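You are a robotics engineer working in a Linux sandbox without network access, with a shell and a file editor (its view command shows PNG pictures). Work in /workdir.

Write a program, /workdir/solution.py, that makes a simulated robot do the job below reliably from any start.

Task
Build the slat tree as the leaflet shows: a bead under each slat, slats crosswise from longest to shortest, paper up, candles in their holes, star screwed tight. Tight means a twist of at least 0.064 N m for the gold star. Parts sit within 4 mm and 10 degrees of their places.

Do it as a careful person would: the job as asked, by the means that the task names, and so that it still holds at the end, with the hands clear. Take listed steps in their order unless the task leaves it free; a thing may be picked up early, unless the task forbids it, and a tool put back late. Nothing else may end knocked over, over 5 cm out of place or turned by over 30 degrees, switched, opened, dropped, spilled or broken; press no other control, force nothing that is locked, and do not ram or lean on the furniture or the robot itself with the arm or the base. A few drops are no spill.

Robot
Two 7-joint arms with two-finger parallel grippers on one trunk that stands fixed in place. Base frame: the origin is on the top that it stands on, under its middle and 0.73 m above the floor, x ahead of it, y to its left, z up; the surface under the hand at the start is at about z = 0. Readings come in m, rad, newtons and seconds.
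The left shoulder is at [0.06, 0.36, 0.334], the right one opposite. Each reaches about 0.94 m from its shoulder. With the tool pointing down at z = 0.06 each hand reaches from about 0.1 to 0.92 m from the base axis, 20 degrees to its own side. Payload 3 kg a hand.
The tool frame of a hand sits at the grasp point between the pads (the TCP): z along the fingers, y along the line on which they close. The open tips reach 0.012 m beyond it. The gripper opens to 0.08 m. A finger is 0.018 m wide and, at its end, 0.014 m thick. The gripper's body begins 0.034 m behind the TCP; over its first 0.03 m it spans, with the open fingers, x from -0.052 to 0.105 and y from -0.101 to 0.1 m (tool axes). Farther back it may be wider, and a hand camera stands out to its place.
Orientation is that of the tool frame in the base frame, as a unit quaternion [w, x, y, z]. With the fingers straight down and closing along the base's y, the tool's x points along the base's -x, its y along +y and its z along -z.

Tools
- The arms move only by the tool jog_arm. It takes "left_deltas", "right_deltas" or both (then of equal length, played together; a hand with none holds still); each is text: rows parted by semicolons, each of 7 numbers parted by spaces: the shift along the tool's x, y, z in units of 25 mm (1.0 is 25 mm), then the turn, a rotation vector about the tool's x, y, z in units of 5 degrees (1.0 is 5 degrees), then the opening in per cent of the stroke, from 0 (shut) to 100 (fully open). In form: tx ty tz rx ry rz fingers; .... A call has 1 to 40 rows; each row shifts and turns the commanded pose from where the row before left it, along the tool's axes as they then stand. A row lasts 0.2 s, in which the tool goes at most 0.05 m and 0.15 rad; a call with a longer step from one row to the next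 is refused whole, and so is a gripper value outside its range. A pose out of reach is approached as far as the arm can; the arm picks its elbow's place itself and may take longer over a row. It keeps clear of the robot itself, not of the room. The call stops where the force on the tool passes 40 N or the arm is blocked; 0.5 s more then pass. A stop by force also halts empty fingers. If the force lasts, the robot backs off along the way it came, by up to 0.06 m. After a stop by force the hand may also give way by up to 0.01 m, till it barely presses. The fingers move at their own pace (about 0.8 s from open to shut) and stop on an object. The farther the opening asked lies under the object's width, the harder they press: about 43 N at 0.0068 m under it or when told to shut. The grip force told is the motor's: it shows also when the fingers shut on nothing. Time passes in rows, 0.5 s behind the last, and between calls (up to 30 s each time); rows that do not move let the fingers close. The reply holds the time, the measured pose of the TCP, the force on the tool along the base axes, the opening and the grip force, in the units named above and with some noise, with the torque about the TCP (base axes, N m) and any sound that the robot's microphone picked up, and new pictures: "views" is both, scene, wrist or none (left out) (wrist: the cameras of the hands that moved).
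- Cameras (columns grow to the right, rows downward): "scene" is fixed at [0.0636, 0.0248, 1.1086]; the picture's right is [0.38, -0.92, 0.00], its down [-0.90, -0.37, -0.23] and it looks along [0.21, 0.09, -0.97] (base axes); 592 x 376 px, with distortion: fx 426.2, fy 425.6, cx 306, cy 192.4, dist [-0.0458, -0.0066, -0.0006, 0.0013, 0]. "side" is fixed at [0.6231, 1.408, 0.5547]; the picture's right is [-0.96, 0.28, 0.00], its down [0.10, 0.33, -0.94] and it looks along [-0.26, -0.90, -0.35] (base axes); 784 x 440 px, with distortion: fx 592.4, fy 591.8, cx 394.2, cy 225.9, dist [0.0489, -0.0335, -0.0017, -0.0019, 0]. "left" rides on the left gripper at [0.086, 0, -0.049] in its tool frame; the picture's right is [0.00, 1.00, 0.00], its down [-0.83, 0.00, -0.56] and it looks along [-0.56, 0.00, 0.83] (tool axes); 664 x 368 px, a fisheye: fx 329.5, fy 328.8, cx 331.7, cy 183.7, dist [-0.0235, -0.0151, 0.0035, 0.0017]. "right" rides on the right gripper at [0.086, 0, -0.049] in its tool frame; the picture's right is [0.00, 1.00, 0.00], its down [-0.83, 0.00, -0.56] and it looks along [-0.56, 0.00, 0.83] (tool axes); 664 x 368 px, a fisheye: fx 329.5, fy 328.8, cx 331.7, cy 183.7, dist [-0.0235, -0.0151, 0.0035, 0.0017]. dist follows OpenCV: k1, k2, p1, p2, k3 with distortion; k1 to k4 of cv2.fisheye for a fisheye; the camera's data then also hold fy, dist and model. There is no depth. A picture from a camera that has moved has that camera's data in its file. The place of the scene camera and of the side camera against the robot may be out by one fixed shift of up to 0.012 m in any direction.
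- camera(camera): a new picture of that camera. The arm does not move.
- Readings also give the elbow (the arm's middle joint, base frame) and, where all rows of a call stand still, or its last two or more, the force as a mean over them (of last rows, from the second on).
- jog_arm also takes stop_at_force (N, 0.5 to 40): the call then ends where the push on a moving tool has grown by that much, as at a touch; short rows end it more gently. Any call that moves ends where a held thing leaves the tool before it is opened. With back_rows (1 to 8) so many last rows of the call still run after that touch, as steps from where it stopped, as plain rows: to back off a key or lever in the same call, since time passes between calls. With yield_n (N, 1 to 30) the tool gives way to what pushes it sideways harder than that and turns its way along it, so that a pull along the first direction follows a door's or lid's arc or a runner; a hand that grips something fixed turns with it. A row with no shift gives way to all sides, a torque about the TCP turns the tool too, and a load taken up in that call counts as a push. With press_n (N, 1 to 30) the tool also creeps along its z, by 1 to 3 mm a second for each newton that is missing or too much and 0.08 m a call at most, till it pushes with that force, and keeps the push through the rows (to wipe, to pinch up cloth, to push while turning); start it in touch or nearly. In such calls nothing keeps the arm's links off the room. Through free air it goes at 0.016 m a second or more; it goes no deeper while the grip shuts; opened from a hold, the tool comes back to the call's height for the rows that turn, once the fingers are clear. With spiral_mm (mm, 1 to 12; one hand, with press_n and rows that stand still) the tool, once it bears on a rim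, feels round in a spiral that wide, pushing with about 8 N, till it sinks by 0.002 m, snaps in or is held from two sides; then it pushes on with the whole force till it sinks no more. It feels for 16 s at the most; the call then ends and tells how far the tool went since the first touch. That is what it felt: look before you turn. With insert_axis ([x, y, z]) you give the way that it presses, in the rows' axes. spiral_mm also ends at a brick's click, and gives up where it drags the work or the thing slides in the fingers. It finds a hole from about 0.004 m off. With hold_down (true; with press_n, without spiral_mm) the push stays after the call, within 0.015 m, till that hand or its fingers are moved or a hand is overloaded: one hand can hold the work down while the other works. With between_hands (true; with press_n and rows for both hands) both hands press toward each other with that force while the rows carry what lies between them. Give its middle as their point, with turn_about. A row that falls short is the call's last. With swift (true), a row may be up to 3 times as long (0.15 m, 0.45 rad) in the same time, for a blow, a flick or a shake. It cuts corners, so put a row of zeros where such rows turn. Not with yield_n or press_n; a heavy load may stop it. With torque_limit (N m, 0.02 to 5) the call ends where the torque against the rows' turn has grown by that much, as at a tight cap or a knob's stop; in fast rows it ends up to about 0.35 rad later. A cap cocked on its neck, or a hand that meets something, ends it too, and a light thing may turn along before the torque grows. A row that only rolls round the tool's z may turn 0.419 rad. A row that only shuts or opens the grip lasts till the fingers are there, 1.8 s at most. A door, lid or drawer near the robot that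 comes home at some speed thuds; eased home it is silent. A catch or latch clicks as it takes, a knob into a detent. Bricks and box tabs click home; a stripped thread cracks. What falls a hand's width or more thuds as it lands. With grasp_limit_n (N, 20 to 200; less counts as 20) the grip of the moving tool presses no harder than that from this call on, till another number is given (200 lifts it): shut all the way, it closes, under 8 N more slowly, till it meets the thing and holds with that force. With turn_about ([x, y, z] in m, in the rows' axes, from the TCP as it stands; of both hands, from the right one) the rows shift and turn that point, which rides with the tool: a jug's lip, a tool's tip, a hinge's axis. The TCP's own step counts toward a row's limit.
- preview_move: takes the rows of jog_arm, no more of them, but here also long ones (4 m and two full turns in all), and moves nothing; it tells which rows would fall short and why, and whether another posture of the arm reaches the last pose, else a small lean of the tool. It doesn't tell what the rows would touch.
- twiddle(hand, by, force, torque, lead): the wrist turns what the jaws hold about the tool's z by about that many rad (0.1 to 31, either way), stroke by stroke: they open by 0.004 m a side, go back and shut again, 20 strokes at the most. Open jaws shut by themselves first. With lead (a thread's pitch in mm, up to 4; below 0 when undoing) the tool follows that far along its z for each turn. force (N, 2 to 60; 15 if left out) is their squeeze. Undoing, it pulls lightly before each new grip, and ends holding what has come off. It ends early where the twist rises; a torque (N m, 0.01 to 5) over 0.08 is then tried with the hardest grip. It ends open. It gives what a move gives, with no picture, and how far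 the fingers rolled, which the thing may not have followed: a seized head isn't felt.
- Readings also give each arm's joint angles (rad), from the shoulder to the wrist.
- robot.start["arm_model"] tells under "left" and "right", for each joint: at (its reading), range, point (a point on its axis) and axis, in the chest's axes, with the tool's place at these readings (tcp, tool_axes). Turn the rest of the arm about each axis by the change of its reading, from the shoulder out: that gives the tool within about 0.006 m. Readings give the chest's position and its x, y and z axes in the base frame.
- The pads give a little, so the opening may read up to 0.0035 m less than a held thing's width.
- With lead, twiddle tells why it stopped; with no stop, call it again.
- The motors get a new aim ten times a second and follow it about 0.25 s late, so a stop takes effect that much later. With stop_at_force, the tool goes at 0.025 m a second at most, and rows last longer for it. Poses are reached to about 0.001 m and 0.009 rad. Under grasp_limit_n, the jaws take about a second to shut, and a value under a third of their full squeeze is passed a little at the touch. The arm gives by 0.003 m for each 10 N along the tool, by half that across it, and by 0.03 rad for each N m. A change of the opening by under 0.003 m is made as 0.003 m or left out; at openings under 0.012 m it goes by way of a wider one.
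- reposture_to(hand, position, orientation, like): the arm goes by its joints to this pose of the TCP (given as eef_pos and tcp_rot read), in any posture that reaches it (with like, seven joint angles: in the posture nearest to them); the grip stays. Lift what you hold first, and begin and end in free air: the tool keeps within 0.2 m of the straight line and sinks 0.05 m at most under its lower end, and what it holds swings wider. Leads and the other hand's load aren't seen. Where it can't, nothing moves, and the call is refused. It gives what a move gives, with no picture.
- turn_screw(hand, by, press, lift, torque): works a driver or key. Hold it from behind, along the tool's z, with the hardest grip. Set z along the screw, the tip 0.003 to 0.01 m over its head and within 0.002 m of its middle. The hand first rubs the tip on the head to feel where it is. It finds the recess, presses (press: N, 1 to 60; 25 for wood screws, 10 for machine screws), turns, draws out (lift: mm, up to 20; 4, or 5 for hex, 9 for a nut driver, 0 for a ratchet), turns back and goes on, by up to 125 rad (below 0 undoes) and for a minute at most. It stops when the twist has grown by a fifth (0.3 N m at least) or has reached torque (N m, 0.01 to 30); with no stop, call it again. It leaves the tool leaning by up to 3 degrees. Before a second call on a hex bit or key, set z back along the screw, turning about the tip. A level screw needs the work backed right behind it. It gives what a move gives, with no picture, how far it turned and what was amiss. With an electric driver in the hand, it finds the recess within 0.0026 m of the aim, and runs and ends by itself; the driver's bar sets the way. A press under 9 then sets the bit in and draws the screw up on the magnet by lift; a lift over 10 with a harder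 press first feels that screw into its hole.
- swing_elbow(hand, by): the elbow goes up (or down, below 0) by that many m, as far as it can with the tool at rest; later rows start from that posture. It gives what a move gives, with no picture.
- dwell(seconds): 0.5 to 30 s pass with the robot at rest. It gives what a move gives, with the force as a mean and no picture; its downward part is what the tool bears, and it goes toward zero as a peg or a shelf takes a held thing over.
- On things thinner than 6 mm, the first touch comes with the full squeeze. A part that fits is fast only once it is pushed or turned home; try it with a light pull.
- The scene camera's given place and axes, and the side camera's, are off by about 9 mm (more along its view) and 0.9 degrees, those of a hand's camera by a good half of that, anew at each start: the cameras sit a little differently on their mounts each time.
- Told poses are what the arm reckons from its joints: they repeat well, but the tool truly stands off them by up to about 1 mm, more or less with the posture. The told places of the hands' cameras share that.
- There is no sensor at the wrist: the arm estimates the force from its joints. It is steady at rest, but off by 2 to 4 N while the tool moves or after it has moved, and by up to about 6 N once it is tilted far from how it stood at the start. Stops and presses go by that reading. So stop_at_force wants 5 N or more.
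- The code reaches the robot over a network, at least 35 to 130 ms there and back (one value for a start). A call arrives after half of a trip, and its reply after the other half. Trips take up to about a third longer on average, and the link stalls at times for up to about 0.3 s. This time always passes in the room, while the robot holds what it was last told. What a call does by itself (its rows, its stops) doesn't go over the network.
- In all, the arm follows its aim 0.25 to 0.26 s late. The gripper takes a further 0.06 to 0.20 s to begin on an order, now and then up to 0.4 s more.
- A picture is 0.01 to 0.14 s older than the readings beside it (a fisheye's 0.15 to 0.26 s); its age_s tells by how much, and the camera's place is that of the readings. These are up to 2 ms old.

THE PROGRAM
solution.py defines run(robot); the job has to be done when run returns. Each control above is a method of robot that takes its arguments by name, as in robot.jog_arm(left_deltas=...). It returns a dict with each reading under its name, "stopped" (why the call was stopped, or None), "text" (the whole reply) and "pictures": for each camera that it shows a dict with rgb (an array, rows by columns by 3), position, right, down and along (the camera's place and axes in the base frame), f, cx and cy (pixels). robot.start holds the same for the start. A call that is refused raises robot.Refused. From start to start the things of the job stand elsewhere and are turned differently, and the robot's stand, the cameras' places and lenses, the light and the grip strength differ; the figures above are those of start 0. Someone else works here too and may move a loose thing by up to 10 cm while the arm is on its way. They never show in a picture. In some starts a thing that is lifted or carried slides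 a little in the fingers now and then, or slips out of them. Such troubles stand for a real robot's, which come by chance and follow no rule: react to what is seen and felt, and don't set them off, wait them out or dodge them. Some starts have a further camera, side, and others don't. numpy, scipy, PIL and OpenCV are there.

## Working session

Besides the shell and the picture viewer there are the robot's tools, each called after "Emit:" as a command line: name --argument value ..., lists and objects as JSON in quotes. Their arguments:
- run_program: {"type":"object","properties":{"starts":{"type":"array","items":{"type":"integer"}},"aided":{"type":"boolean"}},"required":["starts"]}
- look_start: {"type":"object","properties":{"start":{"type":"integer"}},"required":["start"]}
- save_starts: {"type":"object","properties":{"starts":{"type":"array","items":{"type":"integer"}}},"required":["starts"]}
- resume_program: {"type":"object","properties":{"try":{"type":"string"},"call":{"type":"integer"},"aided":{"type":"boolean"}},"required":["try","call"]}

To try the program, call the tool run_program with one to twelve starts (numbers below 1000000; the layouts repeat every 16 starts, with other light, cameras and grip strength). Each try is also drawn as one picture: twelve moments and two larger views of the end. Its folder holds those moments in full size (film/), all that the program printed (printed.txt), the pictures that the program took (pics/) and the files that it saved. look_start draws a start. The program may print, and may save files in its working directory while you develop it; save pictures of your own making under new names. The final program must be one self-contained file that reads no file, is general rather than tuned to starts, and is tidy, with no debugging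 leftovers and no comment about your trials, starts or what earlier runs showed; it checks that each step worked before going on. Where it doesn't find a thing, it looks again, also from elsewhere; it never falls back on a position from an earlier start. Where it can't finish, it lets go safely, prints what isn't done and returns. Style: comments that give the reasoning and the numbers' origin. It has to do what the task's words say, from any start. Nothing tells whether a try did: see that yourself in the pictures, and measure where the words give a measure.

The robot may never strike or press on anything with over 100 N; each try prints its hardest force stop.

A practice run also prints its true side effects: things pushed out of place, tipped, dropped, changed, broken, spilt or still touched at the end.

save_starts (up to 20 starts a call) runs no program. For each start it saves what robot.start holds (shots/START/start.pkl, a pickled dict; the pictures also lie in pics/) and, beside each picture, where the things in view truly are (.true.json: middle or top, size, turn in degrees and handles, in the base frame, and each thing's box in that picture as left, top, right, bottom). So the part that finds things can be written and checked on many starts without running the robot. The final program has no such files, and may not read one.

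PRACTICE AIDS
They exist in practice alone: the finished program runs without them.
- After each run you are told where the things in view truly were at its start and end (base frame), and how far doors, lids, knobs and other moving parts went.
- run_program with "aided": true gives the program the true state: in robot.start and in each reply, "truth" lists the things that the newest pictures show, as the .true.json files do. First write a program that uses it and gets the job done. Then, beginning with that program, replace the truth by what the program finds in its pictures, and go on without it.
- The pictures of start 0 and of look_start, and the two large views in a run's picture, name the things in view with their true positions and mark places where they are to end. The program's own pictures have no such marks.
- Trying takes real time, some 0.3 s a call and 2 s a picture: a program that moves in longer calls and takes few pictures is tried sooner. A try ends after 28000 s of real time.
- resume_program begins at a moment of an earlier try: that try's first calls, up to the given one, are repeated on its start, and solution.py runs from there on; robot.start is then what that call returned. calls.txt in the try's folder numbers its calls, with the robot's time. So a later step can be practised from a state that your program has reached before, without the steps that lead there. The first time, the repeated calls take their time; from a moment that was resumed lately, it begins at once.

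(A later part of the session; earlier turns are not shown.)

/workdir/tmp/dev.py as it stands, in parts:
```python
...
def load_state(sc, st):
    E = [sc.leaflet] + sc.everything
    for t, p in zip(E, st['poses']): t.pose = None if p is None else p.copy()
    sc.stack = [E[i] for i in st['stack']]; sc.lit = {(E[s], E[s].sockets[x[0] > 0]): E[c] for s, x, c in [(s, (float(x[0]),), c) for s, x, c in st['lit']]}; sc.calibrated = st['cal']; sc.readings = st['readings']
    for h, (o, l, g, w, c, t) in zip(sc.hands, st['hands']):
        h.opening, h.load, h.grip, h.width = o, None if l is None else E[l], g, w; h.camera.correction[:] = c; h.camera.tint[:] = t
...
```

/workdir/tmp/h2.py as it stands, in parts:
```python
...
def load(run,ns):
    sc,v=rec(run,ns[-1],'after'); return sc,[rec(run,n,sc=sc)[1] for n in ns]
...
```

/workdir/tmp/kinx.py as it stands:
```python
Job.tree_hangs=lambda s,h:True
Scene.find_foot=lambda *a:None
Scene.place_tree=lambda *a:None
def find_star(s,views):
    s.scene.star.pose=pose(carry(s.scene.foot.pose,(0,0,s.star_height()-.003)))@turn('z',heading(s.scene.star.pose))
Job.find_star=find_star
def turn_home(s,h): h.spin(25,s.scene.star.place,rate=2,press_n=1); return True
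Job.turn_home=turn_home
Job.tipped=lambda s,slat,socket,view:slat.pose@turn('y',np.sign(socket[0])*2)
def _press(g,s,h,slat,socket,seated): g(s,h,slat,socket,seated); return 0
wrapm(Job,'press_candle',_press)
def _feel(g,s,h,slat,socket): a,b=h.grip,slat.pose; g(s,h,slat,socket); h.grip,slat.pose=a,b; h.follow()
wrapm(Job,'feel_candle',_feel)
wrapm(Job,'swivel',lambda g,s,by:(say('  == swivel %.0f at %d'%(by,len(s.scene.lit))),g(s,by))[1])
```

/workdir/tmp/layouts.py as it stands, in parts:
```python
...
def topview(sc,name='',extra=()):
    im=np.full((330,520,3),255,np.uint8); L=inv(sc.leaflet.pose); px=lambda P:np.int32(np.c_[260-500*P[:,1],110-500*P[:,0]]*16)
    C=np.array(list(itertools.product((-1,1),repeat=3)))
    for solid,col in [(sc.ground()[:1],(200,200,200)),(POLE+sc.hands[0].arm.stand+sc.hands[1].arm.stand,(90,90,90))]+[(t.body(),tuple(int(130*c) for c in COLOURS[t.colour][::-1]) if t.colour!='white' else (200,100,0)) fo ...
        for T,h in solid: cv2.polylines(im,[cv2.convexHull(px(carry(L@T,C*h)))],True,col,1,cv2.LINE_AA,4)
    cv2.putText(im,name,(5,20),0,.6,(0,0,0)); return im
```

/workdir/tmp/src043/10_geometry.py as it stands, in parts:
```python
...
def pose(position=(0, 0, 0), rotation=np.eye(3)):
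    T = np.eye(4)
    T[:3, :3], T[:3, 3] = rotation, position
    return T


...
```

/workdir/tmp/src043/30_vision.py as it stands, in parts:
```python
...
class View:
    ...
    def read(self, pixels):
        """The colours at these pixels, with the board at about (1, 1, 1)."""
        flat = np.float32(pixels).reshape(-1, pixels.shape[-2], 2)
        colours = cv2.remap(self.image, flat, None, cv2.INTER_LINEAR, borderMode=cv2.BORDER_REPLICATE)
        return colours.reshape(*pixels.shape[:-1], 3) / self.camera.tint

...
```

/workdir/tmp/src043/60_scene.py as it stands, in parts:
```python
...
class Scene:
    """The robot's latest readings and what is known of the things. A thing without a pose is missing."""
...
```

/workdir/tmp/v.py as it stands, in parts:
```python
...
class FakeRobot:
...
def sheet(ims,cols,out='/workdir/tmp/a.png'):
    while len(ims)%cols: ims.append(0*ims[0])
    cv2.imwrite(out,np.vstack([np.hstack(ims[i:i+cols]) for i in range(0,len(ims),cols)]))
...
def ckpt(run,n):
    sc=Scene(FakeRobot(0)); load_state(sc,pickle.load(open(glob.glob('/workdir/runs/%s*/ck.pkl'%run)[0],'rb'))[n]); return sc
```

```bash
cd /workdir && cat tmp/dev.py; cat tmp/d1.py tmp/why.py tmp/d2.py tmp/ed.py tmp/lg.sh tmp/kall.sh; cat build.sh
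```

```text
# ===== dev wrapper =====
import pickle, time, traceback, os
np.set_printoptions(precision=1, suppress=True, linewidth=220)
D = dict(n=0, pend=[], t0=time.time(), truth=None, ck={})
def log(*a): print(*a, file=open('log.txt', 'a'))
def dump_state(sc, job=None):
    E = [sc.leaflet] + sc.everything; ix = lambda t: next(i for i, e in enumerate(E) if e is t)
    return dict(poses=[None if t.pose is None else t.pose.copy() for t in E], stack=[ix(t) for t in sc.stack], lit=[(ix(s), x, ix(c)) for (s, x), c in sc.lit.items()],
                cal=sc.calibrated, readings={k: v for k, v in sc.readings.items() if k not in ('pictures', 'text')},
                hands=[(h.opening, ix(h.load) if h.load else None, h.grip, h.width, h.camera.correction.copy(), h.camera.tint.copy()) for h in sc.hands],
                job={k: v for k, v in vars(job).items() if k not in ('scene', 'pressed')} if job else {})
def load_state(sc, st):
    E = [sc.leaflet] + sc.everything
    for t, p in zip(E, st['poses']): t.pose = None if p is None else p.copy()
    sc.stack = [E[i] for i in st['stack']]; sc.lit = {(E[s], E[s].sockets[x[0] > 0]): E[c] for s, x, c in [(s, (float(x[0]),), c) for s, x, c in st['lit']]}; sc.calibrated = st['cal']; sc.readings = st['readings']
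    for h, (o, l, g, w, c, t) in zip(sc.hands, st['hands']):
        h.opening, h.load, h.grip, h.width = o, None if l is None else E[l], g, w; h.camera.correction[:] = c; h.camera.tint[:] = t
def flush():
    for rec, view in D['pend']:
        rec.update(after=dump_state(D['sc']), correction=view.camera.correction.copy(), blockers=view.blockers)
        pickle.dump(rec, open('v%04d.pkl' % rec['n'], 'wb'))
    D['pend'] = []
class Proxy:
    def __init__(s, r): s.r = r; s.start = r.start; s.Refused = r.Refused
    def __getattr__(s, m):
        def f(**k):
            flush(); D['n'] += 1
            try: r = getattr(s.r, m)(**k)
            except s.r.Refused as e: log('   #%d %s REFUSED %s' % (D['n'], m, str(e)[:150])); raise
            if m == 'camera': D['truth'] = r.get('truth'); log('   #%d camera %s' % (D['n'], k['camera']))
            elif m not in ('dwell', 'preview_move'):
                h = k.get('hand') or ('left' if 'left_deltas' in k else 'right')
                log('   #%d %s %s t=%.0f' % (D['n'], m[:4], h[0], r['clock']), np.array(r[h + '_eef_pos']) * 1000, 'F', np.array(r[h + '_force']), 'Tz %.2f' % r[h + '_wrist_torque'][2], 'gap %.1f' % (r[h + '_finger_gap'] * 1000),
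                    *['%s=%s' % (a[:5], b) for a, b in k.items() if a in ('stop_at_force', 'press_n', 'torque_limit')], ('STOP ' + r['stopped'][:110]) if r['stopped'] else '', r.get('heard') or '')
            return r
        return f
def err(t):
    if not D['truth'] or t.pose is None: return ''
    key = t.name.split()[-1]; c = carry(t.pose, (0, 0, .0245 if key == 'candle' else 0))
    L = [x for x in D['truth'] if key in x['name'] and (key != 'slat' or abs(x['size'][0] - t.length) < .005)]
    if not L: return ''
    x = min(L, key=lambda x: norm(c - x['centre']))
    return 'ERR %s tilt %.0f/%s' % ((c - x['centre']) * 1000, angle(t.pose[:3, 2], UP), x['tilt']) + (' yaw %.1f' % wrap(heading(t.pose) - x['yaw'], 180) if key == 'slat' else '')
def wrapm(cls, name, after=None, before=None):
    g = getattr(cls, name)
    def f(s, *a, **k):
        if before: before(s, *a, **k)
        t = time.time(); r = g(s, *a, **k)
        if after: after(s, r, time.time() - t, *a, **k)
        return r
    setattr(cls, name, f)
_match = match
def match(*a, **k):
    r = _match(*a, **k); D['m'] = D.get('m', []) + [r]; return r
def shares(): m, D['m'] = D.get('m', []), []; return ' '.join('%.2f/%.2f' % x[:2] for x in m[:8]) + ('..%d' % len(m) if len(m) > 8 else '')
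def told(s, r, dt, thing, *a, **k): log('     fit', thing.name, r, shares(), '' if thing.pose is None else '%s h%.1f' % (thing.place * 1000, heading(thing.pose)), err(thing))
wrapm(Scene, 'choose', told, lambda *a, **k: shares()); wrapm(Scene, 'confirm', told, lambda *a, **k: shares())
def viewed(h, view, dt, p):
    q = {k: v for k, v in p.items() if k != 'rgb'}
    D['pend'].append((dict(n=D['n'], hand=h.name, pic=q, png=cv2.imencode('.png', p['rgb'][:, :, ::-1])[1], before=dump_state(h.scene), truth=D['truth']), view))
wrapm(Hand, 'view', viewed)
wrapm(Fetcher, 'best_way', lambda s, r, dt, thing, *a, **k: log('     way', thing.name, '%.1fs' % dt, r and '%s cost %.1f grasp %.1f lean %.0f yaw %.0f' % (r.hand.name, r.cost, r.grasp.cost, angle(-r.pick.tool[:3, 2], UP), heading(r.pick.tool @ turn('z', 180)))))
wrapm(Job, 'swivel', before=lambda s, by: log('  == swivel', by))
for _n in ('lay_aside', 'hand_over', 'unblock', 'push'): wrapm(Fetcher, _n, before=lambda s, *a, _n=_n, **k: log('  ==', _n))
wrapm(Scene, 'survey', lambda s, r, dt: log('  surveyed %.0fs missing' % dt, [t.name for t in s.missing()], len(s.stack), len(s.lit)))
def stepped(job):
    D['ck'][D['n']] = dump_state(job.scene, job); pickle.dump(D['ck'], open('ck.pkl', 'wb'))
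    log('STEP', len(job.scene.stack), len(job.scene.lit), 'call', D['n'], 't=%.0f' % job.scene.readings['clock'], 'real %.0f cpu %.0f' % (time.time() - D['t0'], time.process_time()))
    if len(job.scene.stack) + len(job.scene.lit) >= STOP: raise SystemExit
wrapm(Job, 'step', before=stepped)
def treed(s, r, dt, views, *a, **k):
    h = next((h for h in s.hands if h.load), None); x = ''
    if h: x = 'held-rod(tool) %s grip %s' % (h.pose[:3, :3].T @ ((h.load.place - carry(s.foot.pose, (0, 0, .2))) * [1000, 1000, 0]), (inv(h.pose) @ h.load.pose)[:3, 3] * 1000)
    if s.star_is_on(): x += ' star %s' % ((inv(s.foot.pose) @ s.star.pose)[:3, 3] * 1000) + ' h%.0f' % heading(s.star.pose)
    log('     tree', len(views), shares(), s.foot.place * 1000, 'h%.1f tilt %.2f' % (heading(s.foot.pose), angle(s.foot.pose[:3, 2], UP)), x)
wrapm(Scene, 'fit_tree', treed, lambda *a, **k: shares())
wrapm(Hand, 'move', lambda h, r, dt, *g, **k: g and log('       off', (h.pose[:3, 3] - g[-1][:3, 3]) * 1000, '%.1f' % apart(h.pose, g[-1])[1], 'roll %.0f' % h.roll))
def camlog(s, *a, **k): log('     cams', *[np.r_[h.camera.correction[:3, 3] * 1000, np.degrees(rotvec(h.camera.correction)) * 10] for h in s.hands], s.foot.place * 1000)
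wrapm(Scene, 'calibrate_closely', camlog, camlog)
wrapm(Job, 'press_candle', lambda s, r, dt, *a: log('     pressed %.1f' % (r * 1000)))
_ji = Job.__init__
def _jinit(s, sc):
    _ji(s, sc)
    if RESUME:
        s.pressed = set(sc.lit); s.home = D['job'].get('home'); s.home = heading(s.home) if np.ndim(s.home) else s.home; s.tight = D['job'].get('tight', False)
Job.__init__ = _jinit
_ti = Trouble.__init__
Trouble.__init__ = lambda s, m: (log('  TROUBLE', m), _ti(s, m))[1]
_si = Scene.__init__
def _sinit(s, robot):
    _si(s, robot); D['sc'] = s
    if RESUME:
        def miss(r):
            if 'left_eef_pos' in robot.start: return abs(pickle.load(open('/workdir/runs/%s/ck.pkl' % r[0], 'rb'))[r[1]]['readings']['clock'] - robot.start['clock'])
            try: return norm(np.array(pickle.load(open('/workdir/runs/%s/v%04d.pkl' % r, 'rb'))['pic']['position']) - list(robot.start['pictures'].values())[0]['position'])
            except OSError: return 9
        r = min(RESUME, key=miss); log('RESUME', r, miss(r))
        st = pickle.load(open('/workdir/runs/%s/ck.pkl' % r[0], 'rb'))[r[1]]; load_state(s, st); D['n'] = r[1]; D['job'] = st['job']
        def skip(*a): del s.survey
        s.survey = skip
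Scene.__init__ = _sinit
_run = run
def run(robot):
    if 'arm_model' not in robot.start: robot.start.update({k: v for k, v in pickle.load(open('/workdir/shots/0/start.pkl', 'rb')).items() if k != 'pictures'})
    try: _run(Proxy(robot))
    except SystemExit: pass
    except Exception: log(traceback.format_exc()); print('CRASH', traceback.format_exc()[-600:])
    flush(); log('END real %.0f cpu %.0f calls %d' % (time.time() - D['t0'], time.process_time(), D['n']))
wrapm(Scene, 'place_tree', lambda s, r, dt, *a: log('     placed', shares(), s.foot.place * 1000, 'h%.1f' % s.tree_heading(), 'true', ['%.0f' % wrap(t['yaw'], 90) for t in D['truth'] or [] if 'slat' in t['name']][:2]), lambda *a: shares())
def felt0(s, hand, slat, socket): D['g'] = hand.grip; D['sl'] = carry(slat.pose, socket)
def felt(s, r, dt, hand, slat, socket):
    R = turn('z', heading(hand.pose))[:3, :3]
    log('     felt foot', (hand.pose[:3, :3] @ (hand.grip - D['g'])[:3, 3]) @ R * 1000, 'hole', (carry(slat.pose, socket) - D['sl']) @ R * 1000)
wrapm(Job, 'feel_candle', felt, felt0)
# d1.py run.start/call/name ... : best_way and unblock plans in recorded states
exec(open('/workdir/tmp/kin.py').read().replace("sys.argv[0].endswith('kin.py')","False"))
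VERB=True
for a in sys.argv[1:]:
    run,n,name=a.split('/'); sc=ckpt(run.replace('.','_start'),int(n)); sc.readings=dict(sc.readings); sc.robot=Kin(sc); job=Job(sc)
    t=sc.spare([t for t in sc.everything if t.name.startswith(name)])[0]; t0=time.time(); w=job.best_way(t)
    print(a,(t.place-sc.leaflet.place)*1000,'tilt %.0f'%angle(t.pose[:3,2],UP),'%.1fs'%(time.time()-t0),w and '%s cost %.1f lean %.0f'%(w.hand.name,w.cost,angle(-w.pick.tool[:3,2],UP)))
    if not w:
        try: job.unblock(t); print('  now',(t.place-sc.leaflet.place)*1000,'%.1fs'%(time.time()-t0))
        except Trouble as e: print('  ',e,'%.1fs'%(time.time()-t0))
# why.py run call thing-index-name : which constraint stops a pick
exec(open('/workdir/tmp/v.py').read())
def why(sc,thing,grasps=None):
    solid=sc.obstacles([thing]); G=grasps or list(thing.grasps()); tools=np.array([thing.pose@g.tool for g in G]); front=fingers(G[0].width+SPARE)
    print(thing.name,thing.place*1000,'h%.0f'%heading(thing.pose),'foot',sc.foot.place*1000,'leaflet',sc.leaflet.place*1000)
    names={t.name+str(i):t.body() for i,t in enumerate(sc.known()) if t is not thing}; names['room']=moved(sc.leaflet.pose,Leaflet.room)+POLE; names['stand']=grown(sc.stands(),.013)
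    gr=solid_gaps(tools,front,sc.ground(),far=.002)>.0005
    for h in sc.hands:
        hg=np.where(gr,h.hand_gaps(tools,front,solid),-1); o=np.argsort(-hg)
        if h.name=='left':
            for i in o[:2]:
                w=min(names,key=lambda n:solid_gaps(tools[i:i+1],PALM+front,names[n])[0]); print('  hand gap %.1f'%(hg[i]*1000),w,'lean %.0f'%angle(-tools[i,:3,2],UP))
        ok=o[hg[o]>-.004][:150]
        if not len(ok): continue
        q,good=h.arm.postures(tools[ok],(0,.7,-.7,1.4,-1.4)); idx=np.repeat(ok,5)[good.ravel()]; q=q[good]
        if not len(q): print('  ',h.name,'no IK'); continue
        ag=h.arm_gaps(q,front,solid,h.other.rest); j=np.argsort(-np.minimum(ag,hg[idx]))[:2]
        for k in j:
            b=h.arm.balls(q[k:k+1]); w=min(names,key=lambda n:ball_gaps(b[:,6:],h.arm.radii[6:],names[n])[0] if n!='stand' else 1)
            print('  ',h.name,'hand %.1f arm %.1f'%(hg[idx[k]]*1000,ag[k]*1000),w,'%.1f'%(ball_gaps(b[:,6:],h.arm.radii[6:],names[w])[0]*1000),'lean %.0f'%angle(-tools[idx[k],:3,2],UP),q[k])
if __name__=='__main__':
  for a in sys.argv[1:]:
    run,n,name=a.split('/'); sc=ckpt(run.replace('.','_start'),int(n))
    why(sc,sc.spare([t for t in sc.everything if t.name.startswith(name)])[0])
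exec(open('/workdir/tmp/kin.py').read().replace("sys.argv[0].endswith('kin.py')","False"))
exec(open('/workdir/tmp/why.py').read().replace("exec(open('/workdir/tmp/v.py').read())","").replace("__name__=='__main__'","False"))
sc=stuck(1); sc.readings=dict(sc.readings); sc.robot=Kin(sc); job=Job(sc)
t=sc.slats[5]; start=t.pose; why(sc,t)
for slide in job.slides(t):
    t0=time.time(); p=job.push_for(t,slide); t1=time.time(); t.pose=pose(slide)@start; w=job.best_way(t,solid=grown(sc.obstacles([t]),.004)); t.pose=start
    print(slide*1000,p and (p[0].name,round(p[1].cost,1)),w and round(w.cost,1),'%.1f %.1f'%(t1-t0,time.time()-t1))
def sub(f,a,b):
    import glob
    f=glob.glob('/workdir/src/%s*'%f)[0] if len(f)==2 else f
    s=open(f).read(); assert s.count(a)==1,(f,s.count(a),a); open(f,'w').write(s.replace(a,b))
def between(f,a,z,b):
    import glob
    f=glob.glob('/workdir/src/%s*'%f)[0] if len(f)==2 else f
    s=open(f).read(); assert s.count(a)==1,(f,s.count(a),a); i=s.index(a); j=s.index(z,i+1) if z else len(s); open(f,'w').write(s[:i]+b+s[j:])
#!/bin/bash
# lg.sh run from to : compact log between call numbers
awk -v a=$2 -v b=$3 '/^   #/{n=substr($1,2)+0} n>=a && n<=b' /workdir/runs/$1/log.txt | grep -v -e "  off" -e " camera " | sed -E 's/ +/ /g; s/\[ /[/g; s/ \]/]/g; s/ t=[0-9]+//; s/held-rod\(tool\) \[[^]]*\] //' | cut -c1-${4:-150}
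#!/bin/bash
cd /workdir; export OMP_NUM_THREADS=1 OPENBLAS_NUM_THREADS=1
o=""; L=""; for a in "$@"; do case $a in -*) o="$o $a";; *) L="$L $a";; esac; done
echo ${L:-$(seq 0 15)} | tr ' ' '\n' | xargs -P2 -n1 python tmp/kin.py $o
#!/bin/bash
# build.sh            -> final ; build.sh dev [STOP] [run call]...   (several run/call pairs: picked by robot.start)
cd /workdir; cat src/*.py > solution.py
if [ "$1" = dev ]; then cat tmp/dev.py >> solution.py; echo "STOP = ${2:-99}" >> solution.py; shift; shift; R=""
 while [ -n "$1" ]; do R="$R('$(basename runs/$1*)', $2),"; shift; shift; done; echo "RESUME = [$R]" >> solution.py; fi
python -c "import ast;ast.parse(open('solution.py').read())"
```

```bash
cd /workdir && cat tmp/kin.py tmp/v.py tmp/layouts.py; ls runs | tail -30
```

```text
# kinematic dry run of the job with perfect vision:  kin.py [-v] layouts...
exec(open('/workdir/tmp/layouts.py').read())
import types,traceback
VERB='-v' in sys.argv; OUT=[]
def say(*a):
    OUT.append(' '.join(map(str,a)))
    if VERB: print(*a,flush=True)
class Kin:
    class Refused(Exception): pass
    def __init__(s,sc): s.w=max(h.width*bool(h.load) for h in sc.hands)-.001; s.sc=sc; s.t=0; s.start=sc.robot.start; s.last=None
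    def check(s,h,q,what):
        sc=s.sc; T=h.arm.tools(q); skip=[t for t in sc.known() if solid_gaps(T,fingers(0),t.body()).min()<.002 or t is s.last]
        solid=sc.obstacles(skip)+moved(h.other.pose,PALM)
        g=[solid_gaps(T,PALM,sc.obstacles()+sc.ground()+h.arm.stand+moved(h.other.pose,PALM)).min(),h.arm_gaps(q,fingers(h.gap),solid,h.other.q).min()+.01,solid_gaps(T,fingers(h.gap),solid).min()]
        if h.load: g.append(solid_gaps(T,moved(h.grip,h.load.solid),sc.obstacles([sc.foot,sc.rack]+sc.stack*(not isinstance(h.load,(Slat,Bead))))).min()+.002)
        if min(g)<0: say('   HIT',what,h.name,np.array(g)*1000,T[-1,:3,3])
    def reposture_to(s,hand,position,orientation,like):
        h=s.sc.hands[hand=='right']; q=np.array(like); s.t+=.8+1.4*np.abs(q-h.q).max(); place(h,q); return s.ret()
    def jog_arm(s,views=None,**k):
        for h in s.sc.hands:
            rows=k.get(h.name+'_deltas')
            if not rows: continue
            rows=np.array([r.split() for r in rows.split(';')],float); T=h.pose; q=h.q[None]; Q=[]
            if len(rows)>40: say('   ROWS',len(rows))
            for r in rows:
                if norm(r[3:6])*np.radians(5)>(.419 if norm(r[[0,1,2,3,4]])<1e-4 else .15) or norm(r[:3])>2: say('   LONGROW',r); break
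            for r in rows:
                T=T@twist(np.r_[r[:3]*.025,np.radians(r[3:6]*5)]); q,ok=h.arm.solve(q,T[None],rounds=6); Q.append(q[0])
            if not ok[0]: say('   SHORT',h.name,'%.0fmm'%(1000*apart(h.arm.tools(q)[0],T)[0]),sys._getframe(3).f_code.co_name,T[:3,3])
            s.check(h,np.array(Q),'jog'); place(h,q[0]); s.t+=.55+.2*len(rows); s.sc.readings[h.name+'_finger_gap']=max(rows[-1,6]*.0008,s.w if h.load or s.taking else 0)
        return s.ret()
    def dwell(s,seconds): s.t+=seconds+.3; return s.ret()
    def ret(s): s.sc.readings['stopped']=None; return s.sc.readings
Kin.w=0; Kin.taking=False
def wrapm(cls,name,f):
    g=getattr(cls,name); setattr(cls,name,lambda s,*a,**k:f(g,s,*a,**k))
def take(g,h,thing,grasp):
    r=h.scene.robot; r.w=grasp.width-.001; r.taking=True; r.last=thing; x=g(h,thing,grasp); r.taking=False
    say('  take',thing.name,h.name[0],'lean %.0f'%angle(-h.pose[:3,2],UP),'cost %.1f'%grasp.cost); return x
wrapm(Hand,'take',take)
Hand.look=lambda h:(h.scene.call('dwell',seconds=1),types.SimpleNamespace(blockers=[],camera=h.camera,pose=h.pose@CAMERA))[1]
Scene.choose=lambda s,t,seeds,*a,**k:True; Scene.find_again=lambda *a:None; Scene.find_held=lambda *a:True; Scene.confirm=lambda *a,**k:True
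Scene.fit_tree=lambda s,*a,**k:s.arrange()
def fit(*a,**k): pass
def noted(name):
    def f(g,s,*a,**k):
        t=time.time(); say('  ==',name,*[getattr(getattr(x,'load',x),'name','') for x in a if isinstance(x,(Hand,Thing))]); return g(s,*a,**k)
    return f
for n in ('hand_over','push'): wrapm(Fetcher,n,noted(n))
def lay(g,s,h,*a,**k):
    t=h.load; g(s,h,*a,**k); low=min(carry(t.pose,o.points)[:,2].min() for o in t.outlines); t.pose=shift(z=BOARD-low)@t.pose; say('  == laid',t.name,(t.place-s.scene.leaflet.place)*1000)
wrapm(Fetcher,'lay_aside',lay)
def watch(g,s,*a,**k):
    r=g(s,*a,**k)
    if not r: say('   NOWATCH')
    return r
wrapm(Job,'watch',watch)
if '-w' in sys.argv: wrapm(Job,'sight',lambda g,s,h,watched=False:g(s,h,not isinstance(h.load,Candle)))
if os.path.exists('/workdir/tmp/kinx.py'): exec(open('/workdir/tmp/kinx.py').read())
def dry(l,sc=None):
    del OUT[:]; sc=sc or layout(l); sc.robot=Kin(sc); job=Job(sc); t0=time.process_time()
    try:
        while job.undone():
            say('STEP',len(sc.stack),len(sc.lit),'cpu %.0f'%(time.process_time()-t0)); job.step()
        for h in sc.hands: h.park()
    except Trouble as e: say('  TROUBLE at',len(sc.stack),len(sc.lit),e); pickle.dump(dump_state(sc),open('/workdir/tmp/stuck%d.pkl'%l,'wb'))
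    except Exception: say('  CRASH',traceback.format_exc()[-700:])
    print(l,'t=%.0f cpu=%.0f'%(sc.robot.t,time.process_time()-t0),'|'.join(' '.join(x.split()) for x in OUT if not x.startswith('STEP') and not (x.startswith('  take') and float(x.split()[-1])<4)),flush=True)
def stuck(l):
    sc=Scene(FakeRobot(l)); load_state(sc,pickle.load(open('/workdir/tmp/stuck%d.pkl'%l,'rb'))); return sc
if __name__=='__main__' and sys.argv[0].endswith('kin.py'):
    for l in [int(a) for a in sys.argv[1:] if a[0]!='-']: dry(l)
import glob,pickle,json,time,sys
exec(''.join(open(f).read() for f in sorted(glob.glob('/workdir/src/*.py'))))
np.set_printoptions(precision=2,suppress=True,linewidth=200)
class FakeRobot:
    class Refused(Exception): pass
    def __init__(s,layout=0): s.start=pickle.load(open('/workdir/shots/%d/start.pkl'%layout,'rb'))
_p=FakeRobot().start
MOUNT=inv(pose(_p['left_eef_pos'],Rotation.from_quat(np.roll(_p['left_tcp_rot'],-1)).as_matrix()))@pose(_p['pictures']['left']['position'],Rotation.from_matrix(np.array([_p['pictures']['left'][k] for k in('right','down','along')]).T).as_matrix())
def loadview(sc,f,gap=.08):
    d=pickle.load(open(f,'rb')); (k,p),=d['pictures'].items(); h=sc.hands[k=='right']
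    C=pose(p['position'],Rotation.from_matrix(np.array([p['right'],p['down'],p['along']]).T).as_matrix())
    T=C@inv(MOUNT); r={}
    for hh,TT,q in ((h,T,h.arm.postures(T[None])[0][0,0]),(h.other,h.other.arm.tools(h.other.rest[None])[0],h.other.rest)):
        r.update({hh.name+'_eef_pos':TT[:3,3],hh.name+'_tcp_rot':np.roll(Rotation.from_matrix(TT[:3,:3]).as_quat(),1),hh.name+'_finger_gap':gap,hh.name+'_joint angles':q})
    sc.readings=r; v=h.view(p); v.rgb=p['rgb']; v.d=d; v.name=f.split('/')[-1][:-4]; v.hand=h; return v
def draw(view,things,others=(),z=2,crop=None):
    im=cv2.resize(view.rgb[:,:,::-1],None,fx=z,fy=z,interpolation=cv2.INTER_CUBIC); P=[]
    for t in things:
        m=marks(t,view,others); o=edges(m,view,4); ok=np.abs(o)<1.2+.0005*norm(m.slopes,axis=1); P+=list(m.pixels)
        for p,g in zip(m.pixels,ok): cv2.circle(im,tuple(((p+.5)*z*16-8).astype(int)),16,(255,255,0) if g else (255,0,255),-1,cv2.LINE_AA,4)
    if crop:
        c=(np.min(P,0)+np.max(P,0))/2*z if P else np.array([300,200])*z; im=cv2.getRectSubPix(im,crop,tuple(map(float,c)))
    cv2.putText(im,view.name,(5,15),0,.5,(0,255,255)); return im
def sheet(ims,cols,out='/workdir/tmp/a.png'):
    while len(ims)%cols: ims.append(0*ims[0])
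    cv2.imwrite(out,np.vstack([np.hstack(ims[i:i+cols]) for i in range(0,len(ims),cols)]))
def truth(layout):
    seen={}
    for f in glob.glob(f'/workdir/shots/{layout}/pics/*.true.json'):
        for t in json.load(open(f))['things']: seen[(t['name'],tuple(t.get('centre',t.get('top',[]))))]=t
    return list(seen.values())
NAMES={'longest':0,'extra long':1,'long':2,'medium':3,'short':4,'shortest':5}
def truethings(layout):
    B,S,C=[],[],[]
    for t in truth(layout):
        c=np.array(t['centre']); n=t['name']
        if 'bead' in n: x=Bead(pose(c)); B.append(x)
        elif 'slat' in n: x=Slat(t['size'][0],pose(c)@turn('z',t['yaw'])); S.append(x)
        elif 'candle' in n: x=Candle(pose(c-[0,0,.0245])); C.append(x)
        x.true=t
    return B,sorted(S,key=lambda s:-s.length),sorted(C,key=lambda s:-s.place[1])
def survey(s):
    sc=Scene(FakeRobot(s%16)); return sc,{n:loadview(sc,f'/workdir/runs/026_start{s}/{n}.pkl') for n in 'L0 R0 L1 L2 L3 L4 R1 R2 R3 R4'.split()}
def cams(sc): return ' '.join(str(np.r_[h.camera.correction[:3,3]*1000,np.degrees(rotvec(h.camera.correction))]) for h in sc.hands)
def residuals(t,views,others,reach=4):
    R=[]
    for v in views:
        m=marks(t,v,others); o=edges(m,v,reach); P=carry(inv(t.pose),m.points); n=unit(m.slopes)@t.pose[:3,:3]
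        R.append(np.c_[P*1000,n,o,o/norm(m.slopes,axis=1)*1000,m.weights.sum(1)>1])
    return np.concatenate(R)
def rep(name,R,**sel):
    print(name,*['| %s n%d f%.2f %.2fpx %.2fmm sd%.2f'%(k,m.sum(),np.isfinite(R[m,6]).mean(),np.nanmedian(R[m,6]),np.nanmedian(R[m,7]),1.48*np.nanmedian(np.abs(R[m,6]-np.nanmedian(R[m,6])))) for k,m in sel.items() if m.sum()>3])
def close(f,gap=.044):
    sc=Scene(FakeRobot(0)); w=pickle.load(open('/workdir/tmp/W.pkl','rb'))[0]
    for h,c in zip(sc.hands,w['cal']): h.camera.correction[:]=c
    v=loadview(sc,f'/workdir/runs/{f[:3]}_start0/{f[4:]}.pkl',gap); T=[]
    for n,p in v.d.get('things',[]):
        T.append(Slat(int(n.split()[0])/1000,p) if 'slat' in n else dict(bead=Bead,foot=Foot,rack=Rack,candle=Candle,star=Star)[n](p))
    return v,T
def rect(v,T,xs,ys,z,res=.0001):
    x,y=np.meshgrid(np.arange(*xs,res),np.arange(*ys,res)); return np.uint8(np.clip(v.read(v.project(carry(T,np.dstack([x,y,0*x+z]))))*150,0,255))[:,:,::-1].copy()
def tune(build,x0,cases,rounds=6,reach=4):
    """cases: (thing, leeway, views, others). joint GN on dims (mm) + poses"""
    x=np.array(x0,float); base=[c[0].pose.copy() for c in cases]
    for it in range(rounds):
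        rows=[];miss=[];n=len(x)+6*len(cases); prior=np.zeros(n); pr=np.zeros(n); pr[:len(x)]=1/1.5**2; prior[:len(x)]=x-x0
        for i,(t,lw,views,oth) in enumerate(cases):
            sl=slice(len(x)+6*i,len(x)+6*i+6); pr[sl]=1/np.diag(lw)**2; prior[sl]=np.r_[t.place-base[i][:3,3],rotvec(t.pose@inv(base[i]))]
            for v in views:
                t.outlines=build(*x/1000); m=marks(t,v,oth); o=edges(m,v,reach if it>1 else 2*reach); g=np.isfinite(o)
                if g.sum()<3: continue
                J=np.zeros((len(o),n)); J[:,sl]=np.c_[m.slopes,np.cross(m.points-t.place,m.slopes)]
                for k in range(len(x)):
                    y=x.copy(); y[k]+=.02; t.outlines=build(*y/1000); m2=marks(t,v,oth)
                    if not len(m2.pixels): continue
                    j=norm(m.pixels[:,None]-m2.pixels,axis=2).argmin(1); d=((m2.pixels[j]-m.pixels)*m.normals).sum(1); J[:,k]=np.where(norm(m2.pixels[j]-m.pixels,axis=1)<.4,d/.02,0)
                rows.append(J[g]); miss.append(o[g])
        J=np.concatenate(rows); r=np.concatenate(miss); step=np.zeros(n)
        for s in (4,2,1,1):
            Wt=J.T/(1+((r-J@step)/s)**2)**2; H=Wt@J+np.diag(pr); step=np.linalg.solve(H,Wt@r-pr*prior)
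        x+=step[:len(x)]
        for i,(t,*_) in enumerate(cases): P=pose(t.place); t.pose=P@twist(step[len(x)+6*i:][:6])@inv(P)@t.pose; t.outlines=build(*x/1000)
    print(x,'+-',np.sqrt(np.diag(inv(H))[:len(x)]),'mad %.2f'%np.median(abs(r))); 
    for c,b in zip(cases,base): print('   ',c[2][0].name,(c[0].place-b[:3,3])*1000,'%.1f'%apart(c[0].pose,b)[1],'%.2f'%match([c[0]],c[2],c[3]).share)
    return x
_dev=open('/workdir/tmp/dev.py').read(); exec(_dev[_dev.index('def dump_state'):_dev.index('def flush')])
def rec(run,n,when='after',sc=None):
    """recorded view -> scene, view"""
    d=pickle.load(open(glob.glob('/workdir/runs/%s*/v%04d.pkl'%(run,n))[0],'rb')); own=sc is None; sc=sc or Scene(FakeRobot(0))
    if own: load_state(sc,d[when])
    p=dict(d['pic'],rgb=cv2.imdecode(d['png'],1)[:,:,::-1].copy()); h=sc.hands[d['hand']=='right']
    v=View(p,h.camera,d['blockers']); v.rgb=p['rgb']; v.name='%s/%d'%(run,n); v.hand=h; v.d=d; v.truth=d['truth']; return sc,v
def recs(run): return sorted(int(f[-8:-4]) for f in glob.glob('/workdir/runs/%s*/v*.pkl'%run))
def tru(v,t):
    key=t.name.split()[-1]; c=carry(t.pose,(0,0,.0245 if key=='candle' else 0))
    L=[x for x in v.truth if key in x['name'] and (key!='slat' or abs(x['size'][0]-t.length)<.005)]
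    x=min(L,key=lambda x:norm(c-x['centre'])); return c-x['centre'],x
def ckpt(run,n):
    sc=Scene(FakeRobot(0)); load_state(sc,pickle.load(open(glob.glob('/workdir/runs/%s*/ck.pkl'%run)[0],'rb'))[n]); return sc
exec(open('/workdir/tmp/v.py').read())
import os
def layout(l):
    """scene after the first survey"""
    s={3:51,8:136,9:153,10:170,11:187,12:204,13:221,14:238,15:255}.get(l); run='030_start%d'%s if s else {0:'028_start0',1:'028_start17'}.get(l)
    sc=Scene(FakeRobot(l))
    if run:
        ck=pickle.load(open('/workdir/runs/%s/ck.pkl'%run,'rb')); load_state(sc,ck[min(ck)])
    else:
        for t,p in zip([sc.leaflet]+sc.everything,pickle.load(open('/workdir/tmp/S%d.pkl'%(17*l),'rb'))): t.pose=p
    sc.readings=dict(sc.readings)
    for h in sc.hands: place(h,h.rest)
    return sc
def place(h,q):
    T=h.arm.tools(q[None])[0]; h.scene.readings.update({h.name+'_eef_pos':T[:3,3],h.name+'_tcp_rot':np.roll(Rotation.from_matrix(T[:3,:3]).as_quat(),1),h.name+'_joint angles':q})
def topview(sc,name='',extra=()):
    im=np.full((330,520,3),255,np.uint8); L=inv(sc.leaflet.pose); px=lambda P:np.int32(np.c_[260-500*P[:,1],110-500*P[:,0]]*16)
    C=np.array(list(itertools.product((-1,1),repeat=3)))
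    for solid,col in [(sc.ground()[:1],(200,200,200)),(POLE+sc.hands[0].arm.stand+sc.hands[1].arm.stand,(90,90,90))]+[(t.body(),tuple(int(130*c) for c in COLOURS[t.colour][::-1]) if t.colour!='white' else (200,100,0)) for t in sc.known()]+list(extra):
        for T,h in solid: cv2.polylines(im,[cv2.convexHull(px(carry(L@T,C*h)))],True,col,1,cv2.LINE_AA,4)
    cv2.putText(im,name,(5,20),0,.6,(0,0,0)); return im
036_start0
037_start16
038_start16
039_start16
040_start16
041_start48
041_start49
041_start50
041_start52
041_start53
041_start54
041_start55
041_start56
041_start57
041_start58
041_start59
041_start67
042_start52
043_start60
043_start61
043_start62
043_start63
043_start64
043_start65
043_start66
043_start70
043_start72
043_start73
043_start75
043_start83
```

```bash
cd /workdir && for s in 73 75 70; do echo == $s; grep -n -e STEP -e TROUBLE -e "==" runs/043_start$s/log.txt | tail -14 | cut -c1-130; done; grep -e " h[0-9-]" -e STEP -e TROUB -e placed runs/043_start63/log.txt | grep -e tree -e STEP -e TROUB -e placed | cut -c1-110 | head -40
```

```text
== 73
983:  == unblock
988:  TROUBLE the star is out of both hands' reach
1014:STEP 12 6 call 646 t=1232 real 2658 cpu 252
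1016:  == unblock
1021:  TROUBLE the star is out of both hands' reach
1047:STEP 12 6 call 675 t=1288 real 2719 cpu 260
1049:  == unblock
1054:  TROUBLE the star is out of both hands' reach
1080:STEP 12 6 call 704 t=1344 real 2779 cpu 268
1082:  == unblock
1087:  TROUBLE the star is out of both hands' reach
1113:STEP 12 6 call 733 t=1402 real 2842 cpu 277
1115:  == unblock
1120:  TROUBLE the star is out of both hands' reach
== 75
878:  == unblock
879:  TROUBLE the star is out of both hands' reach
905:STEP 12 6 call 572 t=1117 real 2309 cpu 200
907:  == unblock
908:  TROUBLE the star is out of both hands' reach
934:STEP 12 6 call 601 t=1176 real 2373 cpu 208
936:  == unblock
937:  TROUBLE the star is out of both hands' reach
963:STEP 12 6 call 630 t=1234 real 2437 cpu 216
965:  == unblock
966:  TROUBLE the star is out of both hands' reach
992:STEP 12 6 call 659 t=1291 real 2499 cpu 223
994:  == unblock
995:  TROUBLE the star is out of both hands' reach
== 70
264:  == unblock
265:  TROUBLE the bead is out of both hands' reach
309:STEP 1 0 call 173 t=427 real 875 cpu 168
312:  == unblock
313:  TROUBLE the bead is out of both hands' reach
357:STEP 1 0 call 203 t=512 real 1005 cpu 204
360:  == unblock
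361:  TROUBLE the bead is out of both hands' reach
405:STEP 1 0 call 233 t=597 real 1133 cpu 238
408:  == unblock
409:  TROUBLE the bead is out of both hands' reach
453:STEP 1 0 call 263 t=682 real 1263 cpu 274
456:  == unblock
457:  TROUBLE the bead is out of both hands' reach
     placed 0.89/9.09 0.83/9.09 0.89/9.10 0.89/9.09 0.83/9.09 0.90/9.10 0.83/9.09 0.91/9.10..9 [358.7 129.    
     tree 16 0.90/15.11 [358.8 129.    8.8] h89.8 tilt 0.20 
STEP 0 0 call 58 t=129 real 384 cpu 48
     tree 1 0.92/1.00 [358.1 128.5   9. ] h89.8 tilt 0.10 held-rod(tool) [ 0.9 44.7  0.1] grip [2.9 0.7 4.2]
     tree 1 0.87/0.94 [358.2 128.3   8.9] h89.7 tilt 0.10 
STEP 1 0 call 79 t=165 real 436 cpu 50
     tree 1 0.88/0.24 [358.2 128.9   8.8] h89.5 tilt 0.07 held-rod(tool) [ 2.  42.5  1.2] grip [62.  -1.2 46.3
     tree 1 0.84/0.43 [357.8 128.5   8.6] h89.7 tilt 0.07 
STEP 2 0 call 98 t=207 real 524 cpu 57
     tree 1 0.83/0.48 [358.3 128.9   9.5] h89.5 tilt 0.03 held-rod(tool) [  1.  -45.8   0.1] grip [ 2.9 -1.   
     tree 1 0.77/0.44 [358.3 128.8   9.2] h89.4 tilt 0.04 
STEP 3 0 call 116 t=233 real 562 cpu 59
     tree 1 0.89/0.35 [358.7 128.6   9.2] h89.5 tilt 0.09 held-rod(tool) [ -0.5 -44.9  -0.3] grip [29.4  0.5 3
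     tree 1 0.92/0.35 [358.7 128.7   9.1] h89.6 tilt 0.14 
STEP 4 0 call 137 t=269 real 616 cpu 64
     tree 1 0.88/0.36 [359.1 129.4   9.5] h89.5 tilt 0.07 held-rod(tool) [  1.8 -46.   -0.2] grip [ 2.9 -0.6  
     tree 1 0.83/0.36 [359.5 129.4   9.4] h89.3 tilt 0.04 
STEP 5 0 call 156 t=299 real 665 cpu 66
     tree 1 0.83/0.18 [359.7 129.5   9.3] h89.4 tilt 0.04 held-rod(tool) [ -0.2 -44.8   0. ] grip [ 7.4 -0.3  
     tree 1 0.83/0.25 [359.4 129.4   9.6] h89.4 tilt 0.07 
STEP 6 0 call 175 t=328 real 711 cpu 69
     tree 1 0.86/0.27 [358.3 128.9   9.1] h89.4 tilt 0.03 held-rod(tool) [ 0.5 44.5 -0.1] grip [ 3.5 -1.1  3.1
     tree 1 0.85/0.27 [358.1 128.8   9.3] h89.4 tilt 0.02 
STEP 7 0 call 195 t=362 real 769 cpu 71
     tree 1 0.86/0.17 [358.2 128.7   9.5] h89.5 tilt 0.06 held-rod(tool) [ -0.1 -44.9   0.1] grip [7.5 0.2 6.8
     tree 1 0.91/0.19 [358.2 128.6   9.4] h89.4 tilt 0.07 
STEP 8 0 call 214 t=390 real 823 cpu 72
     tree 1 0.86/0.23 [359.  128.4   9.3] h89.5 tilt 0.04 held-rod(tool) [-1.6 46.6  0.1] grip [1.8 1.8 6.2]
     tree 1 0.80/0.22 [358.7 128.4   9.3] h89.4 tilt 0.05 
  TROUBLE the bead didn't slide down to its place
     tree 8 0.82/1.71 [359.3 128.8   9.2] h89.5 tilt 0.03 
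STEP 8 0 call 261 t=473 real 939 cpu 78
     tree 1 0.88/0.23 [358.4 128.8   9.5] h89.5 tilt 0.06 held-rod(tool) [  1.4 -45.5   0.1] grip [ 5.2 -0.8  
     tree 2 0.87/0.53 [358.3 128.8   9.6] h89.4 tilt 0.06 held-rod(tool) [  1.1 -45.5   0.1] grip [ 4.8 -1.   
     tree 1 0.87/0.22 [358.7 128.9   9.6] h89.4 tilt 0.03 
STEP 9 0 call 282 t=505 real 1003 cpu 80
     tree 1 0.88/0.12 [358.5 128.8   9.2] h89.3 tilt 0.02 held-rod(tool) [  0.6 -45.3  -0.1] grip [24.  -0.9  
     tree 1 0.91/0.14 [359.  128.8   9.3] h89.4 tilt 0.04 
STEP 10 0 call 304 t=541 real 1067 cpu 82
     tree 1 0.91/0.19 [358.6 128.6   9.4] h89.4 tilt 0.01 held-rod(tool) [ 0.5 43.5 -0.1] grip [ 2.6 -1.1  4.5
```

```bash
cd /workdir && cat > tmp/t5.py <<'E'
exec(open('/workdir/tmp/layouts.py').read())
ims=[]
for run,n in (('043_start73',646),('043_start75',572),('043_start70',173)):
    sc=ckpt(run,n); ims.append(topview(sc,run)); print(run,sc.star.place,sc.star.pose[:3,2],sc.star.pose[:3,1],sc.leaflet.place)
sc=Scene(FakeRobot(13)); load_state(sc,pickle.load(open('/workdir/tmp/stuck13.pkl','rb'))); ims.append(topview(sc,'stuck13'))
sheet(ims,2)
E
python tmp/t5.py; python tmp/why.py 043.73/646/star 043.75/572/star 043.70/173/bead
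```

```text
043_start73 [ 0.17 -0.    0.01] [-0.08 -1.    0.  ] [-0.21  0.02  0.98] [0.53 0.28 0.01]
043_start75 [0.17 0.03 0.01] [ 0.97 -0.25  0.  ] [0.   0.02 1.  ] [0.53 0.28 0.01]
043_start70 [ 0.48 -0.05  0.02] [-0.07  0.99 -0.1 ] [0.05 0.1  0.99] [0.48 0.23 0.01]
star [173.16  -3.6   11.01] h-4 foot [360.92 284.    10.2 ] leaflet [529.16 280.8    9.  ]
  hand gap -1000.0 leaflet0 lean 168
  hand gap -1000.0 leaflet0 lean 168
star [167.94  25.25  13.81] h75 foot [357.52 272.58   9.46] leaflet [528.6  278.44   9.  ]
  hand gap -1.9 room lean 10
  hand gap -1.9 room lean 10
   left hand -1.9 arm 9.4 room 19.4 lean 10 [ 0.62  0.36  0.49  2.77 -0.16  0.16  1.  ]
   left hand -1.9 arm 10.5 room 20.5 lean 10 [ 0.62  0.37  0.49  2.77 -0.19  0.16  1.02]
   right hand -1.9 arm -7.8 room 2.2 lean 10 [ 0.7   0.42  0.47  2.65 -0.12  0.16  1.52]
   right hand -1.9 arm -9.1 room 0.9 lean 10 [ 0.7   0.42  0.47  2.65 -0.13  0.16  1.52]
bead [160.3  274.25  16.52] h-97 foot [309.46 230.26   9.6 ] leaflet [478.97 229.95   8.98]
  hand gap -3.2 stand lean 30
  hand gap -5.3 stand lean 30
   left no IK
   right hand -3.2 arm 13.8 foot1 29.5 lean 30 [ 0.96  0.78  0.47  1.98  0.69  0.17 -1.65]
   right hand -3.2 arm 19.5 foot1 29.5 lean 30 [ 0.73  0.88  0.63  2.03 -0.01  0.1  -1.12]
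```

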